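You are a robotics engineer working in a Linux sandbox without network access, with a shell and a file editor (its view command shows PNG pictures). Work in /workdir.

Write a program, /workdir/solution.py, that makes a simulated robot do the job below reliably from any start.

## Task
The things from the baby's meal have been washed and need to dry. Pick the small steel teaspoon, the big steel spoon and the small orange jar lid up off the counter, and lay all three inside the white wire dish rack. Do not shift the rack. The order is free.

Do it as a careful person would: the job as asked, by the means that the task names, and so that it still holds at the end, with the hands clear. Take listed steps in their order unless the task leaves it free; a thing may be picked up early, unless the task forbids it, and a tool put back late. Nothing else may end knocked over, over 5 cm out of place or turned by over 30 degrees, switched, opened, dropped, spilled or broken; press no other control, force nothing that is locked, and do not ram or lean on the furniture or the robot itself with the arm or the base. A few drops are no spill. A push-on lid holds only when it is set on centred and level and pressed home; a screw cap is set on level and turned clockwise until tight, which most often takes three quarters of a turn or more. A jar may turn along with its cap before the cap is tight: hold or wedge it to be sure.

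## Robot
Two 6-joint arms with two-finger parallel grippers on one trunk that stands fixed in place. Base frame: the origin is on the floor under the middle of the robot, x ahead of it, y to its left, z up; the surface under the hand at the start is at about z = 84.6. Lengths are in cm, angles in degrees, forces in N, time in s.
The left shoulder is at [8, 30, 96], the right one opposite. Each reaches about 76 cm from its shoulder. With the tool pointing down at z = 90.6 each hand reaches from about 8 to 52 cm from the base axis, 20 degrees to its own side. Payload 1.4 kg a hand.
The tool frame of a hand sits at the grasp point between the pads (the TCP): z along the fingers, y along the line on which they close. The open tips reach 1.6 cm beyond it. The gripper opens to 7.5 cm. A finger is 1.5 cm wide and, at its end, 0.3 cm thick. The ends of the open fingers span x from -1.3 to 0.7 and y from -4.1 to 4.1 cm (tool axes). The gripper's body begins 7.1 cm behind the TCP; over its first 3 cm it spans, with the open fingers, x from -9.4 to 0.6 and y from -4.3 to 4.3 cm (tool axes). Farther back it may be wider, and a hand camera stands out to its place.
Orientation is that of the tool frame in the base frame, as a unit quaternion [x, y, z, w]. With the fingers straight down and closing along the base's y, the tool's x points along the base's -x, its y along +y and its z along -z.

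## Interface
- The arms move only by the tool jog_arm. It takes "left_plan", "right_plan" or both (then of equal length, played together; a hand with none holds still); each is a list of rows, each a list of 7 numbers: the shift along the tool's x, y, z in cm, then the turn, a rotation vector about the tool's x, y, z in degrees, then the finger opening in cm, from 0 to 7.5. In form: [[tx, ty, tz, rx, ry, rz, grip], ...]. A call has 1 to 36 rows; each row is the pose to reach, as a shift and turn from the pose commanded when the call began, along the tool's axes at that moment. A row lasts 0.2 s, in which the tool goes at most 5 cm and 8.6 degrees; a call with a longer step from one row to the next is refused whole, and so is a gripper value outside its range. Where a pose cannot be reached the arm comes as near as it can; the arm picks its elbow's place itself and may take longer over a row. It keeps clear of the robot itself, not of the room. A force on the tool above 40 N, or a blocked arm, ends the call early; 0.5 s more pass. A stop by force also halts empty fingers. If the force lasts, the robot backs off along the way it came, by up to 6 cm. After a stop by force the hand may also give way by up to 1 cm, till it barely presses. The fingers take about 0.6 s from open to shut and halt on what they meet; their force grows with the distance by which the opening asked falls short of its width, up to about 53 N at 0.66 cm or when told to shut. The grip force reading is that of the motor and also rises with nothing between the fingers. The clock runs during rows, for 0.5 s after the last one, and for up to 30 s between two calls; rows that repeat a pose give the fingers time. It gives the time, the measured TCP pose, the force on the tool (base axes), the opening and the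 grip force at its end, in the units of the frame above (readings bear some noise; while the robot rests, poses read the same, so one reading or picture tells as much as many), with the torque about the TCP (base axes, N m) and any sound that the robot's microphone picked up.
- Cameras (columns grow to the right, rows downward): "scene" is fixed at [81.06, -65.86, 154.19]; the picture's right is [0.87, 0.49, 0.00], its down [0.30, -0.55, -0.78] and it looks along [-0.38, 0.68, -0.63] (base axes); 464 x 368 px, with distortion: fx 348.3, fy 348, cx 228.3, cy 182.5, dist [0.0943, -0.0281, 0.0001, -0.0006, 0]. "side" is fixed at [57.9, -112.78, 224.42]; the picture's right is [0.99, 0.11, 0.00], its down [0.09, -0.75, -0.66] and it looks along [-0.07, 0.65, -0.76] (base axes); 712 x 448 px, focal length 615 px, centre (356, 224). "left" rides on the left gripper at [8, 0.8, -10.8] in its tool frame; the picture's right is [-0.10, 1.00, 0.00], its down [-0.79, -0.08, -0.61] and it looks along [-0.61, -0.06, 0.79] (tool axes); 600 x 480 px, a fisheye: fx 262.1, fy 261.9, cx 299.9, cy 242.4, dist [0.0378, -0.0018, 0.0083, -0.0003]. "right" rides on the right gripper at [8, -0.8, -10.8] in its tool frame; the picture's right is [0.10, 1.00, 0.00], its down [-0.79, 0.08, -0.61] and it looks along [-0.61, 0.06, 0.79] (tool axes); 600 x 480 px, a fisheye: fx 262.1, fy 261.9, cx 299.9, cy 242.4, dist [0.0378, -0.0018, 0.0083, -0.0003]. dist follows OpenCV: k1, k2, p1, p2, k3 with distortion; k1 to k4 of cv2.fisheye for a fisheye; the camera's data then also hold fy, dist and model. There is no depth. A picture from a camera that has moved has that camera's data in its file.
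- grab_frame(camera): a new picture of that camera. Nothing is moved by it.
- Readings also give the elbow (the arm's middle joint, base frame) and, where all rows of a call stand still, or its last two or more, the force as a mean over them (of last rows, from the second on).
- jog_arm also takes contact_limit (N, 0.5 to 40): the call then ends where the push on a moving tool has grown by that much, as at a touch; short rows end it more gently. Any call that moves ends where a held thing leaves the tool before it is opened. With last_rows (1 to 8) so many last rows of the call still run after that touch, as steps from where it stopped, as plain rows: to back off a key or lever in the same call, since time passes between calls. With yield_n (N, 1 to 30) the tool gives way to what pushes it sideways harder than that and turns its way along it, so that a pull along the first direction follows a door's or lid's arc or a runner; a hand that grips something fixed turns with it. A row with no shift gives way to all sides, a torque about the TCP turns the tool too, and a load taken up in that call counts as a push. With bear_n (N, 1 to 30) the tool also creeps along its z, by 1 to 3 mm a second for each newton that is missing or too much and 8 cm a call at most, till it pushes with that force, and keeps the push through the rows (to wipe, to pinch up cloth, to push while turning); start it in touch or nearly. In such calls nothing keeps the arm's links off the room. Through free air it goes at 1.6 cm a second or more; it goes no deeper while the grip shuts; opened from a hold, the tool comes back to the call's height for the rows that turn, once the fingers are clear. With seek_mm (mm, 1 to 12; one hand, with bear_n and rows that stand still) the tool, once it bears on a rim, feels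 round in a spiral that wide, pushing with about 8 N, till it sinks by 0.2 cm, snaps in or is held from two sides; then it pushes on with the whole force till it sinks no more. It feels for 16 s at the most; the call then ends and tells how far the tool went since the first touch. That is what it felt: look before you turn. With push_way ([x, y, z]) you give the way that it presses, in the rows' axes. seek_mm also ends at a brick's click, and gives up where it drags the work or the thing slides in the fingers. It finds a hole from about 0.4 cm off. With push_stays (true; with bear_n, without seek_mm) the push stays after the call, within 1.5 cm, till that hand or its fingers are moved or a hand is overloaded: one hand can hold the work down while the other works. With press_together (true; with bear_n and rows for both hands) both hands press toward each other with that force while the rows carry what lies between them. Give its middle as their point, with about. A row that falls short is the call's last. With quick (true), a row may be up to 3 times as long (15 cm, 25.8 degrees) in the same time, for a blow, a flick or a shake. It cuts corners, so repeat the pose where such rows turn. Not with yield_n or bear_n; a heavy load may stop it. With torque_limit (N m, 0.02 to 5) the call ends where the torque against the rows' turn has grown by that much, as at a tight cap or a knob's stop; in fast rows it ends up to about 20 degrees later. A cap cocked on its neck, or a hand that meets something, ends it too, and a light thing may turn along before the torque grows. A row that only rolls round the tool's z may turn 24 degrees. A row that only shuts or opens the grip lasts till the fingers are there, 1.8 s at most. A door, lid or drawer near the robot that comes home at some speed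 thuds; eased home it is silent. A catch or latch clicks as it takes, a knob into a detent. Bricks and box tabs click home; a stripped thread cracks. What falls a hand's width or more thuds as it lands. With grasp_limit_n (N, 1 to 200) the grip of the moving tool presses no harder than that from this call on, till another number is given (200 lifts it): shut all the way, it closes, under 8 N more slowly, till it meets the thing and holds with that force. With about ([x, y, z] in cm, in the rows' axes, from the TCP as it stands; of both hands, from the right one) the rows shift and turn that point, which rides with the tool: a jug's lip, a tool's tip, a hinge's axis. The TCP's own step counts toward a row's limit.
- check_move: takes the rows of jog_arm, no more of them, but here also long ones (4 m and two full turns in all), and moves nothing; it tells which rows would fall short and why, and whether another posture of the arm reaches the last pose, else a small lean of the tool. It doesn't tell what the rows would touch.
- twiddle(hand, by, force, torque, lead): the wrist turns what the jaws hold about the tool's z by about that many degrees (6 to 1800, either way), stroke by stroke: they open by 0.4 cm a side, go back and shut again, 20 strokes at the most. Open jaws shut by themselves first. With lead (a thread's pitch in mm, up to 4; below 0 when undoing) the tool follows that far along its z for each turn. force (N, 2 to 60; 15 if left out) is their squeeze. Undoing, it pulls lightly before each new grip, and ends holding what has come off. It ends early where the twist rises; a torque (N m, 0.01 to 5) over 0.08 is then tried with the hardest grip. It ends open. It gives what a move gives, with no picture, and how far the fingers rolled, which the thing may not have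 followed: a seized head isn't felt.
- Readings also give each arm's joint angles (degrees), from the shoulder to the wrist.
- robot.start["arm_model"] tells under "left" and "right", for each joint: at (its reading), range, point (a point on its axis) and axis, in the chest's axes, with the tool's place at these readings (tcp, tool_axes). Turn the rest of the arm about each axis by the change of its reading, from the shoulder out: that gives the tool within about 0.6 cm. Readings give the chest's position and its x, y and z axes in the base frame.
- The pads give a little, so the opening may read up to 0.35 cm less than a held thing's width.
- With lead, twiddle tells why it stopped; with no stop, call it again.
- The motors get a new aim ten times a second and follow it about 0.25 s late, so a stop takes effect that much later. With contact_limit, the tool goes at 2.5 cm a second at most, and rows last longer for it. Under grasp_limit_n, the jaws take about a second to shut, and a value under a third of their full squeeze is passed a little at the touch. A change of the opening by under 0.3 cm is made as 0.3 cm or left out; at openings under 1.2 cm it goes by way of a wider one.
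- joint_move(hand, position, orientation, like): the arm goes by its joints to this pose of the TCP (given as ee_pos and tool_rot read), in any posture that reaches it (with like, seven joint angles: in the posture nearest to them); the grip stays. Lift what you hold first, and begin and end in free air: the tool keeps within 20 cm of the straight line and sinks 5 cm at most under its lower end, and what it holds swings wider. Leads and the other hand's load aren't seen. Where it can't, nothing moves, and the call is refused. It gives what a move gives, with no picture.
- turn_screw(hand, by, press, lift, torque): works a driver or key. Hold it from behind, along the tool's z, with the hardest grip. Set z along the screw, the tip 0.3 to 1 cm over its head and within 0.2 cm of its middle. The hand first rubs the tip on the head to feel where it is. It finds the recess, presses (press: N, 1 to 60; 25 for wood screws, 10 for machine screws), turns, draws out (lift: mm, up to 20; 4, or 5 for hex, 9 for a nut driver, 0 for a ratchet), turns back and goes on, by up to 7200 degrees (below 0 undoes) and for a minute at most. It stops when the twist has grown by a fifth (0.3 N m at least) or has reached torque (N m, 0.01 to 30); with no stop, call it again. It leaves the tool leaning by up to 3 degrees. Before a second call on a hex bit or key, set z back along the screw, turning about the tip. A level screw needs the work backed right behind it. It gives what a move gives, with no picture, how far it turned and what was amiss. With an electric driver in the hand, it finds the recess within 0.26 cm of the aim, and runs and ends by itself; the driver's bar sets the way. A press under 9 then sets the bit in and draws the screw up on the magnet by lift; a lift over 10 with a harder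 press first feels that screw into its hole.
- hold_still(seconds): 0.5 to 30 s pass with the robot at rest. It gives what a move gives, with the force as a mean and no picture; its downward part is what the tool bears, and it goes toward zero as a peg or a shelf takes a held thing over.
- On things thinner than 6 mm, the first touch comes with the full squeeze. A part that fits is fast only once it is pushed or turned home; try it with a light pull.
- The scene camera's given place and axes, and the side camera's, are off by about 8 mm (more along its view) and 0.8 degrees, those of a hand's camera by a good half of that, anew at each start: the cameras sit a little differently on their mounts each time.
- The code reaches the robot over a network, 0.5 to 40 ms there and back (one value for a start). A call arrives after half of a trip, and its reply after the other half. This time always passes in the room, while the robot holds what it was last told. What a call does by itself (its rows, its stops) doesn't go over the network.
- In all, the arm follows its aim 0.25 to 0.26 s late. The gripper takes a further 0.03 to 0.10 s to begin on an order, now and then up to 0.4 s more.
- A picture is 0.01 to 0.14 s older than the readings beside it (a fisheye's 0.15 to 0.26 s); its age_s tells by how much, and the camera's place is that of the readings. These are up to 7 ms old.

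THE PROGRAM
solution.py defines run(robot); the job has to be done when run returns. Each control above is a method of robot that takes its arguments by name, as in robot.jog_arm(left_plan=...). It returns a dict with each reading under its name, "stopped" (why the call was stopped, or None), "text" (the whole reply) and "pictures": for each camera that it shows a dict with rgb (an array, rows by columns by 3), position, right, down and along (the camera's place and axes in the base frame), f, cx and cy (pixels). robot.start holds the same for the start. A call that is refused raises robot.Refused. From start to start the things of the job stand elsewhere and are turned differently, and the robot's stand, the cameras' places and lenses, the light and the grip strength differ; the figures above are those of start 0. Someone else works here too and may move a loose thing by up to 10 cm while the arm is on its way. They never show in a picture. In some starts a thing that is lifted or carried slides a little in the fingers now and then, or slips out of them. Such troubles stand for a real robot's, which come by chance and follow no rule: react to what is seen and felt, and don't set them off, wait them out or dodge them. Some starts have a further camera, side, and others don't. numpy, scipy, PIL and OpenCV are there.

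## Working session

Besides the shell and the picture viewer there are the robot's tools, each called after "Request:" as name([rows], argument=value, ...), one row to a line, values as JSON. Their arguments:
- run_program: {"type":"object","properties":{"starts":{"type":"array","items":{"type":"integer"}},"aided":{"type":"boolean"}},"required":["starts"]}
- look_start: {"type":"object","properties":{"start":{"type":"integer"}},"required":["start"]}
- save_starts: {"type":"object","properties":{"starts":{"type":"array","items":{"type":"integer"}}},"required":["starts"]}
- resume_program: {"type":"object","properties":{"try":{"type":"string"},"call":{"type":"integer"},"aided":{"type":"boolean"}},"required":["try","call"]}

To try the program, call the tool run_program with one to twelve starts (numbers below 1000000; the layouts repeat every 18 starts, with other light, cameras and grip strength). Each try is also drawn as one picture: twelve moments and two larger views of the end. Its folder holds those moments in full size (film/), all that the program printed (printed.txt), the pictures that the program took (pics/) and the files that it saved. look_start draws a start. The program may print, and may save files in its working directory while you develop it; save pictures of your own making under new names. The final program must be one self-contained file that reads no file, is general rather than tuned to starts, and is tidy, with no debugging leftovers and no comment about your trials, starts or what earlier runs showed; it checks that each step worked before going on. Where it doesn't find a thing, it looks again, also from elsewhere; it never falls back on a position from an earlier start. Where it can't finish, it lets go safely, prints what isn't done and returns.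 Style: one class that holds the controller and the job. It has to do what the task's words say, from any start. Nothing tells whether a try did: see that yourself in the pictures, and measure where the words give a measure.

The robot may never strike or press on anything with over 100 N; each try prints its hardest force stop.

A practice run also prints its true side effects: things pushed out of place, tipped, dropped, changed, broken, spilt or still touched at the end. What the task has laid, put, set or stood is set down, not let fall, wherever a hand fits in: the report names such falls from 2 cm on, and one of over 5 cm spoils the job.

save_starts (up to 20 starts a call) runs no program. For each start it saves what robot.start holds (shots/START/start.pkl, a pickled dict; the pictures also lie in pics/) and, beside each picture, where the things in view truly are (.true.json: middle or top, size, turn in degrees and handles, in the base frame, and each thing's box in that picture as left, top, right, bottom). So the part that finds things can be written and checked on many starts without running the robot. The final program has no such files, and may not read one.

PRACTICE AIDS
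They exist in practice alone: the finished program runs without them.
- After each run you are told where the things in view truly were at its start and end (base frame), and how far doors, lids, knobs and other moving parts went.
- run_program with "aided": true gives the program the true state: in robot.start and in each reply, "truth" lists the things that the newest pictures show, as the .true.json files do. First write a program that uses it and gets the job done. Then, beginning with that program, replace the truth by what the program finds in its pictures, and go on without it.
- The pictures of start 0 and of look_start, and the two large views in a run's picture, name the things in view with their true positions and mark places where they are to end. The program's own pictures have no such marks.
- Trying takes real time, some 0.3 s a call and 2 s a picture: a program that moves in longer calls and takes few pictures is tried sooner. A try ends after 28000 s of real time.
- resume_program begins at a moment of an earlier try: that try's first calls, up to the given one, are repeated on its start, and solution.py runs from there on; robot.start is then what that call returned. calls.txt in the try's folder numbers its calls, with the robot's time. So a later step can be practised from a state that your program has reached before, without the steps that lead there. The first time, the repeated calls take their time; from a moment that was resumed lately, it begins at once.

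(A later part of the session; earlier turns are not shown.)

View /workdir/dev/a.png

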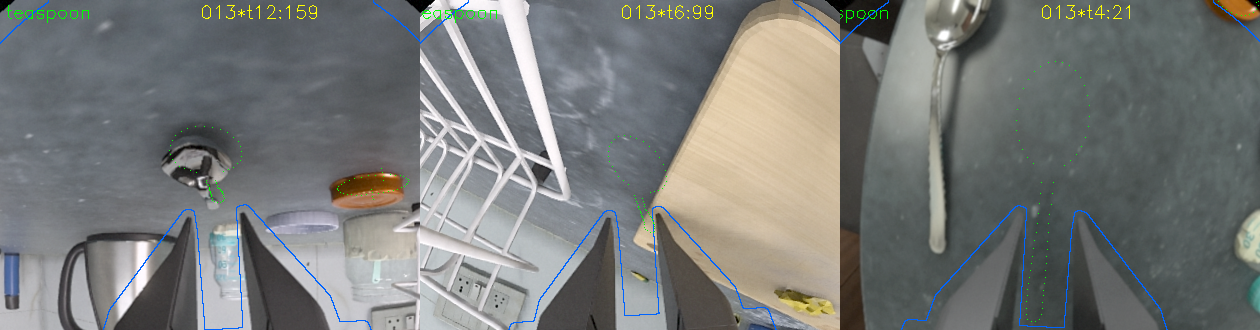

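```bash
cd /workdir && wc -l src/* && cat dev/build.sh && cat src/80_job.py
```

```text
  144 src/10_geom.py
  152 src/20_rack.py
  227 src/30_things.py
   51 src/40_arm.py
   41 src/45_hand.py
  142 src/50_room.py
   51 src/55_counter.py
  161 src/60_plan.py
  488 src/80_job.py
 1457 total
cd /workdir; cat src/*.py > dev/lib.py; cp dev/lib.py solution.py
[ "$1" = dbg ] && cat dev/debug.py >> solution.py
python3 -c "import solution" && wc -l solution.py
# ---------------------------------------------------------------- the job

COUNTER_HEIGHT = 85.0
ORDER = ("spoon", "teaspoon", "lid")
GRIP_FORCE = {"spoon": 28, "teaspoon": 28, "lid": 18}
HELD_WIDTH = {"spoon": (0.08, 1.6), "teaspoon": (0.06, 1.3), "lid": (4.2, 5.6)}
DEAD_BAND = np.array([0.18, 0.7, 0.5, 0.25, 0.25, 0.32])
FAST, SLOW, CREEP = 3.2, 1.6, 0.6
HOVER = 2.4
FOUND, TRACKED = 0.42, 0.3
MOST_TROUBLES, MOST_PICKS, MOST_SEARCHES = 30, 12, 3
# spread of the errors: the rack's pose, then for each arm its root's place and its joints' offsets
ERROR_SPREAD = np.r_[1.3, 1.3, 1.0, 0.3, 0.3, 0.9, np.tile([0.7, 0.7, 0.7, 1, 1, 2.2, 2.2, 2.2, 2.2], 2)]
# hand poses in the base frame: x, y, height over the counter, yaw, tilt and lean
PARKED = {"right": (36, -36, 30, -5, 55, 0), "left": (34, 42, 27, 0, 55, 0)}
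# pairs of poses from which to search the counter
OVER_COUNTER = ((("right", (42, -27, 17, 5, 12, 0)), ("right", (46, -12, 17, 25, 21, 0))),
                (("right", (47, -14, 17, 70, 10, -18)), ("right", (46, -30, 19, -20, 15, 0))),
                (("left", (46, 36, 19, -20, 15, 0)), ("left", (46, 4, 19, -60, 25, 10))))


class DishRackJob:
    """Drives both arms and does the job. A step that goes wrong raises RuntimeError and is taken up anew."""

    def __init__(self, robot):
        self.robot, self.reading = robot, robot.start
        self.rng = np.random.default_rng(0)
        self.arms = {name: self.new_arm(name, k) for k, name in enumerate(("right", "left"))}
        self.rack = self.error = self.covariance = self.watcher = self.counter = self.counter_views = None
        self.places = {}
        self.doubted, self.set_down, self.hard_to_see = set(), set(), set()
        self.picks, self.refusals, self.vain_searches = (dict.fromkeys(ORDER, 0) for _ in range(3))
        self.kept_free = np.zeros((0, 3))

    def new_arm(self, name, index):
        points = np.array(self.reading["arm_model"][name]["point"])
        arm = SimpleNamespace(
            name=name, told_root=pose(place=np.r_[points[0, :2], points[1, 2]] + self.reading["chest position"]),
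            errors=np.r_[0:6, 6 + 9 * index:15 + 9 * index], width=self.reading[name + "_gripper_width"],
            load=None, held=None, goal=None, berth=None, parked=False)
        arm.opening = min(arm.width, 7.5)
        arm.command = arm.seen_at = self.joints(arm)
        arm.lens = read_view(self.reading["pictures"][name])
        arm.mount = inv(forward(arm.told_root, arm.command)) @ arm.lens.eye
        arm.lens.free = cv2.erode(open_pixels(arm.lens, arm.mount, 0), disc(61), borderValue=0)
        return arm

    # ------------------------------------------------------------ moving

    def joints(self, arm):
        swing, shoulder, _, elbow, pitch, yaw, roll = self.reading[arm.name + "_joint angles"]
        mirror = -1 if arm.name == "left" else 1
        return np.array([mirror * swing, shoulder, elbow, pitch, mirror * (90 - yaw), mirror * roll])

    def follow(self, arm, postures, pace, rest=2, **options):
        """Goes through the postures, each joint's command leading by what its friction takes."""
        here = self.joints(arm)
        lead = np.clip(arm.command - here, -4 * DEAD_BAND, 4 * DEAD_BAND)
        commands = [here + lead]
        for q in postures:
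            way = np.sign(q - here) * (np.abs(q - here) > 0.07)
            lead = np.where(way == 0, lead, way * np.maximum(way * lead, 0.7 * DEAD_BAND))
            step = to_six(inv(forward(arm.told_root, commands[-1])) @ forward(arm.told_root, q + lead))
            count = int(max(norm(step[:3]), norm(step[3:]) / 2, np.abs(q - here).max() / 2) / pace) + 1
            commands += list(np.linspace(commands[-1], q + lead, count + 1)[1:])
            here = q
        commands += commands[-1:] * rest
        for first in range(0, len(commands) - 1, 36):
            self.jog(arm, np.array(commands[first:first + 37]), **options)

    def jog(self, arm, commands, **options):
        poses = forward(arm.told_root, commands)
        rows = np.c_[to_six(inv(poses[0]) @ poses[1:]), np.full(len(poses) - 1, arm.opening)]
        self.reading = self.robot.jog_arm(**{arm.name + "_plan": rows.tolist()}, **options)
        stopped = self.reading["stopped"]
        arm.command = self.joints(arm) if stopped else commands[-1]
        arm.width, arm.parked = self.reading[arm.name + "_gripper_width"], False
        if arm.load and not self.holds(arm, arm.load):
            name, arm.load = arm.load, None
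            self.places[name] = flat(spot_of(self.tool(arm) @ arm.held), ground_at(self.tool(arm)))
            raise RuntimeError(f"the {name} slipped out of the hand")
        if stopped:
            raise RuntimeError(f"the {arm.name} arm was stopped: {stopped}")

    def holds(self, arm, name):
        low, high = HELD_WIDTH[name]
        return low < arm.width < high and self.reading[arm.name + "_grasp_force"] > 3

    def grip(self, arm, opening, force=200):
        arm.opening = opening
        self.follow(arm, [], SLOW, rest=8, grasp_limit_n=force)

    def tool(self, arm):
        return tool_at(arm, self.joints(arm))

    def miss(self, arm, q):
        """How far the tool is from a posture's pose; its height counts for less."""
        tool, wanted = self.tool(arm), tool_at(arm, q)
        return max(norm((tool - wanted)[:3, 3] * [1, 1, 0.25]), norm(to_six(inv(tool) @ wanted)[3:]) / 12)

    def settle(self, arm, q, within):
        for _ in range(4):
            if self.miss(arm, q) > within:
                self.follow(arm, [q], SLOW)
        if self.miss(arm, q) > 1:
            raise RuntimeError(f"the {arm.name} hand does not get to its place")

    def lower(self, arm, tool, press):
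        """Creeps down to a pose and by press beyond it; gives how far above the pose the tool stays."""
        for _ in range(2):
            self.follow(arm, [self.above(arm, tool, -press)], CREEP)
            left = (self.tool(arm) - tool)[2, 3]
            if not 0.3 - press / 2 < left < 1.2:
                break
        return left

    def above(self, arm, tool, height=HOVER):
        """The posture from which the shoulder alone lowers the tool by height to the given pose."""
        return joints_for(arm, tool) + SHOULDER_UP * np.degrees(height / norm((tool - arm.root)[:2, 3]))

    def rise(self, arm):
        others = self.obstacles()
        if sweep(arm, self.joints(arm), others)[1] < CRUISE_HEIGHT - 1.5:
            self.follow(arm, way_up(arm, self.joints(arm), others), SLOW)

    def travel(self, arm, q):
        """Goes through free air to a posture, with the other arm out of the way."""
        for other in self.arms.values():
            if other is not arm:
                self.park(other)
        self.rise(arm)
        self.follow(arm, way_across(arm, self.joints(arm), q, self.obstacles()), FAST)

    def park(self, arm):
        if not arm.parked:
            self.rise(arm)
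            self.follow(arm, way_across(arm, self.joints(arm), self.posture(arm, PARKED[arm.name]), self.obstacles()), FAST)
            arm.parked = True

    def posture(self, arm, numbers):
        x, y, height, *angles = numbers
        tool = pose(hand_rotation(*angles), (x, y, self.rack[2, 3] + height))
        return np.clip(inverse(arm.told_root, tool), JOINT_LOW + 4, JOINT_HIGH)

    def obstacles(self, *besides):
        """Points on all that the hand has to keep off, but for the rack and the things named."""
        points = [moved(place, skin(SHAPES[name].balls)) for name, place in self.places.items() if name not in besides]
        if self.counter:
            points.append(moved(self.counter.frame, self.counter.clutter))
        return cKDTree(np.vstack([self.kept_free, *points]))

    # ------------------------------------------------------------ seeing

    def picture(self, camera):
        return read_view(self.robot.grab_frame(camera=camera)["pictures"][camera])

    def locate_rack(self):
        """Finds the rack with a fixed camera, and starts the arms' error model from that."""
        for camera in [name for name in ("scene", "side") if name in self.robot.start["pictures"]]:
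            view = self.picture(camera)
            fit = find_rack(view, COUNTER_HEIGHT)
            if fit:
                rack = view.eye @ inv(fit.eye)
                self.rack, self.watcher = flat(spot_of(rack), rack[2, 3]), SimpleNamespace(name=camera, eye=fit.eye)
                self.covariance = np.diag(ERROR_SPREAD ** 2)
                self.set_error(np.zeros(len(ERROR_SPREAD)))
                return
        raise RuntimeError("the dish rack does not show")

    def watch_rack(self):
        """Raises if the fixed camera shows the rack at a new place, after carrying all over to its new frame."""
        view = self.picture(self.watcher.name)
        fit = find_rack(view, self.rack[2, 3])
        if fit is None or fit.count < 1.25 * snap_to_wires(view, whiteness(view), self.watcher.eye).count:
            return
        change, self.watcher.eye = flat(spot_of(fit.eye @ inv(self.watcher.eye))), fit.eye
        self.set_error(np.r_[to_six(change @ from_six(self.error[:6])), self.error[6:]])
        self.covariance[:6, :6] += np.diag(ERROR_SPREAD[:6] ** 2) / 4
        self.places = {name: place if self.in_rack(name) else change @ place for name, place in self.places.items()}
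        if self.counter:
            self.counter.frame = change @ self.counter.frame
        raise RuntimeError("the dish rack has been moved")

    def set_error(self, error):
        self.error = error
        for arm in self.arms.values():
            own = error[arm.errors]
            arm.root, arm.offset = from_six(own[:6]) @ inv(self.rack) @ arm.told_root @ pose(place=own[6:9]), own[9:]

    def look(self, arm):
        """A hand camera's view. Where the rack shows in it, a Kalman step corrects the arm's errors."""
        view, q, error = self.picture(arm.name), self.joints(arm), self.error
        view.free = open_pixels(view, arm.mount, arm.width)
        eyes = []
        for nudge in np.r_[1e-3 * np.eye(len(error)), [0 * error]]:
            self.set_error(error + nudge)
            eyes.append(self.tool(arm) @ arm.mount)
        view.eye = eyes.pop()
        slope = to_six(inv(view.eye) @ np.array(eyes)).T / 1e-3
        drift = np.zeros(len(error))
        drift[arm.errors[6:]] = np.repeat([0.2, 0.45], [3, 6]) * min(0.4 + norm(q - arm.seen_at) / 60, 1)
        covariance = self.covariance + np.diag(drift ** 2)
        expected = slope @ covariance @ slope.T
        fit = register(view, expected, self.rng)
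        view.registered = fit is not None
        if fit:
            noise = inv(fit.information + 0.1 * np.eye(6)) + np.diag(np.repeat([0.03, 0.1], 3) ** 2)
            gain = covariance @ slope.T @ inv(expected + noise)
            self.set_error(error + gain @ to_six(inv(view.eye) @ fit.eye))
            self.covariance, arm.seen_at, view.eye = covariance - gain @ slope @ covariance, q, fit.eye
        return prepare(view)

    def look_from(self, hand, numbers):
        arm = self.arms[hand]
        self.rise(arm)
        arm.opening = 0
        self.travel(arm, self.posture(arm, numbers))
        return self.look(arm)

    def look_at(self, points, arms, views_before=()):
        """A view of some points by the arm that is best placed for it."""
        others, eyes = self.obstacles(), [view.eye for view in views_before]
        arm, (_, q) = min(((arm, vantage(arm, points, others, self.rng, eyes)) for arm in arms),
                          key=lambda item: item[1][0] + 0.4 * item[0].parked)
        self.rise(arm)
        arm.opening = 0
        self.travel(arm, q)
        return self.look(arm)

    def view_pairs(self):
        """Pairs of views and their middles: first where the doubted things are thought to be, then all about."""
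        def around(points):
            first = self.look_at(points, self.arms.values())
            return [first, self.look_at(points, self.arms.values(), [first])], points.mean(0)[:2]

        for name in ORDER[::-1]:
            if name in self.doubted and name in self.places:
                yield around(moved(self.places[name], SHAPES[name].balls[:, :3]))
        for k, pair in enumerate(OVER_COUNTER):
            views = [self.look_from(hand, numbers) for hand, numbers in pair]
            if k == 0:
                self.counter_views = views
            yield views, moved(inv(self.rack), [(numbers[0] + 10, numbers[1], 0) for _, numbers in pair]).mean(0)[:2]
            yield around(grid([-12, 0, 12], [-9, 9], [RACK_FLOOR]))

    def alone(self, name, views):
        """The views with the other known things blanked out; the lid tells itself by its colour."""
        for other, place in self.places.items():
            if name not in (other, "lid") and other not in self.doubted:
                views = [without(view, other, place) for view in views]
        return views

    def find(self, name, views, middle):
        """Looks for a thing in some views, where it is thought to be and elsewhere."""
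        views, before = self.alone(name, views), self.places.get(name)
        place, merit = search(name, views, middle, 32, self.rng)
        if before is not None:
            near, near_merit = track(name, views, before, np.array([1, 1, 14]), self.rng)
            if near_merit + FOUND - TRACKED > merit:
                place, merit = near, near_merit + FOUND - TRACKED
        if merit > FOUND:
            if before is None or apart(name, place, before) > 1:
                self.hard_to_see.discard(name)
            self.places[name] = place
            self.doubted.discard(name)

    def survey(self):
        """Looks for the things whose place is in doubt, and maps the counter round them."""
        self.counter_views = None
        for views, middle in self.view_pairs():
            for name in [name for name in ORDER if name in self.doubted]:
                self.find(name, views, middle)
            if not self.doubted:
                break
        for name in self.doubted:
            self.places.pop(name, None)
            self.vain_searches[name] += 1
        self.doubted.clear()
        if self.counter_views and not all(map(self.in_rack, self.places)):
            self.counter = map_counter(self.counter_views, self.places)

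    def confirm(self, name, view):
        """A thing's pose as the hand sees it from just above; raises if it is not there any more."""
        views, before = self.alone(name, [view]), self.places[name]
        place, merit = track(name, views, before, np.array([0.6, 0.6, 3]), self.rng, least_contrast=0.33)
        other, other_merit = search(name, views, before[:2, 3], 12, self.rng)
        elsewhere = other_merit > max(merit + 0.12, FOUND) and apart(name, other, place) > 1.5
        if merit > TRACKED and not elsewhere:
            self.places[name] = place
            return ranged(views[0], place, self.rng) if name == "lid" and not view.registered else place
        if name not in self.hard_to_see:
            self.hard_to_see.add(name)
            raise RuntimeError(f"the {name} does not show where it was")
        return before

    # ------------------------------------------------------------ handling

    def options(self, name, others):
        """Ways to do a thing's next carry, the simpler ones first, each with the berth in the rack it leads to."""
        place, rack = self.places[name], rack_goal(name)
        arms = sorted(self.arms.values(), key=lambda arm: norm((place - arm.root)[:2, 3]))
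        able = [arm for arm in arms if arm is arms[0] or norm((place - arm.root)[:2, 3]) < REACH]
        for arm in able:
            plan, cost = plan_direct(arm, name, place, rack, others, self.rng)
            yield SimpleNamespace(cost=cost + 0.2 * (arm is not arms[0]), arm=arm, plan=plan, goal=rack, berth=plan[BERTH])
        for second in arms[::-1] if self.counter else ():
            counter = counter_goal(self.counter, name)
            plan, onward, cost = plan_relay(arms[0], second, name, place, counter, others, self.rng)
            if plan is not None:
                cost += 0.25 + 0.15 * min(self.picks[name], 4) + 0.3 * (second is arms[0])
                yield SimpleNamespace(cost=cost, arm=arms[0], plan=plan, goal=counter, berth=onward[BERTH])

    def choose(self, name, others):
        """The cheapest way to carry a thing; the search goes on for as long as all are risky."""
        found = []
        for good_enough in (1.0, 1.5, 2.2, np.inf):
            for option in self.options(name, others):
                found.append(option)
                if option.cost < 0.45:
                    break
            best = min(found, key=lambda option: option.cost)
            if best.cost < good_enough:
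                return best

    def come_over(self, arm, tool, others):
        """Goes to where the way down to a pose begins, and makes sure of the hand's and the rack's place."""
        opening, top = arm.opening, way_up(arm, self.above(arm, tool), others)[-1]
        self.travel(arm, top)
        self.watch_rack()
        if not self.look(arm).registered and (ground_at(tool) or not arm.load):
            self.look_at(tool[None, :3, 3], [arm])
            arm.opening = opening
            self.travel(arm, top)

    def pick(self, name):
        """Goes over a thing, looks at it again from close by, grips it and lifts it."""
        if name == "lid":
            self.kept_free = np.zeros((0, 3))
        others = self.obstacles(name)
        chosen = self.choose(name, others)
        arm, plan, place = chosen.arm, chosen.plan, self.places[name]
        if chosen.cost > 5:
            self.refusals[name] += 1
            raise RuntimeError(f"there is no safe way to take the {name}")
        self.picks[name] += 1

        def target():
            return (flat([*place[:2, 3], plan[2]], place[2, 3]) if name == "lid" else place) @ grasp_pose(name, plan[HOLD])

        self.rise(arm)
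        arm.opening = arm.width = PICK_OPENING[name]
        self.come_over(arm, target(), others)
        plan = adjusted(lambda plans: carry_cost(arm, name, chosen.goal, plans, others), plan, search_step(name), self.rng)
        self.follow(arm, way_up(arm, self.above(arm, target()), others)[::-1], SLOW)
        for _ in range(2):
            place = self.confirm(name, self.look(arm))
            off = self.miss(arm, self.above(arm, target()))
            self.settle(arm, self.above(arm, target()), 0.2)
            if off < 0.8:
                break
        landed = self.lower(arm, target(), 0.3) < 0.9
        if landed:
            self.grip(arm, 0, GRIP_FORCE[name])
        if not (landed and self.holds(arm, name)):
            self.grip(arm, PICK_OPENING[name])
            self.follow(arm, [self.above(arm, target())], SLOW)
            raise RuntimeError(f"the fingers missed the {name}")
        del self.places[name]
        self.set_down.discard(name)
        self.hard_to_see.discard(name)
        arm.load, arm.held, arm.goal, arm.berth = name, inv(grasp_pose(name, plan[HOLD])), chosen.goal, plan[BERTH]
        self.rise(arm)

    def lay(self, arm):
        """Carries the held thing to its berth, sets it down and lets go of it."""
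        name, others, grasp = arm.load, self.obstacles(), inv(arm.held)
        berth, arm.berth, step = arm.berth, None, search_step(name)[BERTH]

        def cost(berths):
            return arm.goal.cost(berths[:, :3]) + berth_cost(arm, name, berths, grasp, others)

        def target():
            return berth_pose(name, berth, grasp) @ grasp

        if berth is None:
            arm.goal = counter_goal(self.counter, name) if self.counter else arm.goal
            berth, _ = cheapest(cost, random_berths(arm.goal, 7000, self.rng), step, self.rng)
        self.come_over(arm, target(), others)
        berth = adjusted(cost, berth, step, self.rng)
        self.follow(arm, way_up(arm, self.above(arm, target()), others)[::-1], SLOW)
        self.look(arm)
        self.settle(arm, self.above(arm, target()), 0.25)
        if self.lower(arm, target(), 0) > 1.2:
            raise RuntimeError(f"the {name} does not get down to its place")
        arm.load = None
        self.places[name] = flat(berth[:3], ground_at(flat(berth[:3])))
        self.grip(arm, RELEASE_OPENING[name])
        self.set_down.add(name)
        if self.in_rack(name):
            self.doubted.update(filter(self.in_rack, ORDER))
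        self.follow(arm, [self.above(arm, target())], CREEP)
        self.rise(arm)

    def in_rack(self, name):
        return name in self.places and self.places[name][2, 3] > 1 and ground_at(self.places[name]) > 0

    def step(self):
        """Does what is due next, and tells whether there was anything."""
        loaded = [arm for arm in self.arms.values() if arm.load]
        due = [name for name in ORDER if name in self.places and not (self.in_rack(name) and name in self.set_down)
               and self.picks[name] + 4 * self.refusals[name] < MOST_PICKS]
        if not (loaded or due):
            self.doubted.update(name for name in ORDER if name not in self.places and self.vain_searches[name] < MOST_SEARCHES)
        if self.watcher is None:
            self.begin()
        elif loaded:
            self.lay(loaded[0])
        elif self.doubted:
            self.survey()
        elif due:
            name = min(due, key=self.refusals.get)
            if "lid" in due and name != "lid" and not len(self.kept_free):
                self.keep_seat_free()
            self.doubted.add(name)
            self.pick(name)
        else:
            return False
        return True

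    def keep_seat_free(self):
        """Marks the lid's place in the rack, so that no spoon is laid there."""
        berth = self.choose("lid", self.obstacles(*ORDER)).berth
        self.kept_free = moved(flat(berth[:3], RACK_FLOOR), grid(range(-2, 3), range(-3, 4), [0.5, 1.5, 2.5]))

    def begin(self):
        """Lifts the hands, finds the rack and measures where the hand cameras sit."""
        for arm in self.arms.values():
            start = forward(arm.told_root, self.joints(arm))[:3, 3]
            heights = np.linspace(start[2], max(start[2], COUNTER_HEIGHT + 19), 7)[1:]
            tilts = np.interp(heights - COUNTER_HEIGHT, [5, 12, 19], [0, 3, 14])
            tools = pose(hand_rotation(0, tilts), grid([start[0]], [start[1]], heights))
            self.follow(arm, np.clip(inverse(arm.told_root, tools), JOINT_LOW, JOINT_HIGH), FAST)
        self.rack = pose(place=(0, 0, COUNTER_HEIGHT))
        for arm in self.arms.values():
            arm.opening, views = 7.5, []
            for aside, higher in (0, 0), (12, 2), (-12, 4), (6, 8), (-20, 12):
                self.follow(arm, [self.posture(arm, np.add(PARKED[arm.name], (0, 0, higher, aside, 0, 0)))], FAST)
                views.append(self.picture(arm.name))
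                shift = mount_shift(views[-3:], arm.mount, arm.width)
                if shift is not None:
                    arm.mount = pose(place=shift) @ arm.mount
                    break
            arm.parked = True
        self.locate_rack()

    def finish(self):
        """Sets down what is still held, right where it is, and takes the hands away."""
        for arm in self.arms.values():
            if arm.load:
                tool = self.tool(arm)
                height = lowest(moved_balls(tool @ arm.held, SHAPES[arm.load].balls)) - ground_at(tool)
                with suppress(RuntimeError):
                    self.follow(arm, [joints_for(arm, pose(place=(0, 0, -height)) @ tool)], CREEP, contact_limit=20)
                arm.load = None
                self.grip(arm, arm.width + 1.2)
            self.park(arm)

    def persist(self, action, most_troubles):
        """Repeats an action until it tells that nothing is left to do, or has gone wrong too often."""
        for _ in range(most_troubles):
            try:
                while action():
                    pass
                return
            except (RuntimeError, self.robot.Refused) as trouble:
                print(trouble)

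    def run(self):
        self.persist(self.step, MOST_TROUBLES)
        if self.watcher:
            self.persist(self.finish, 3)
        for name in ORDER:
            if not self.in_rack(name):
                print(f"not done: the {name} is not in the rack")


def run(robot):
    DishRackJob(robot).run()
```

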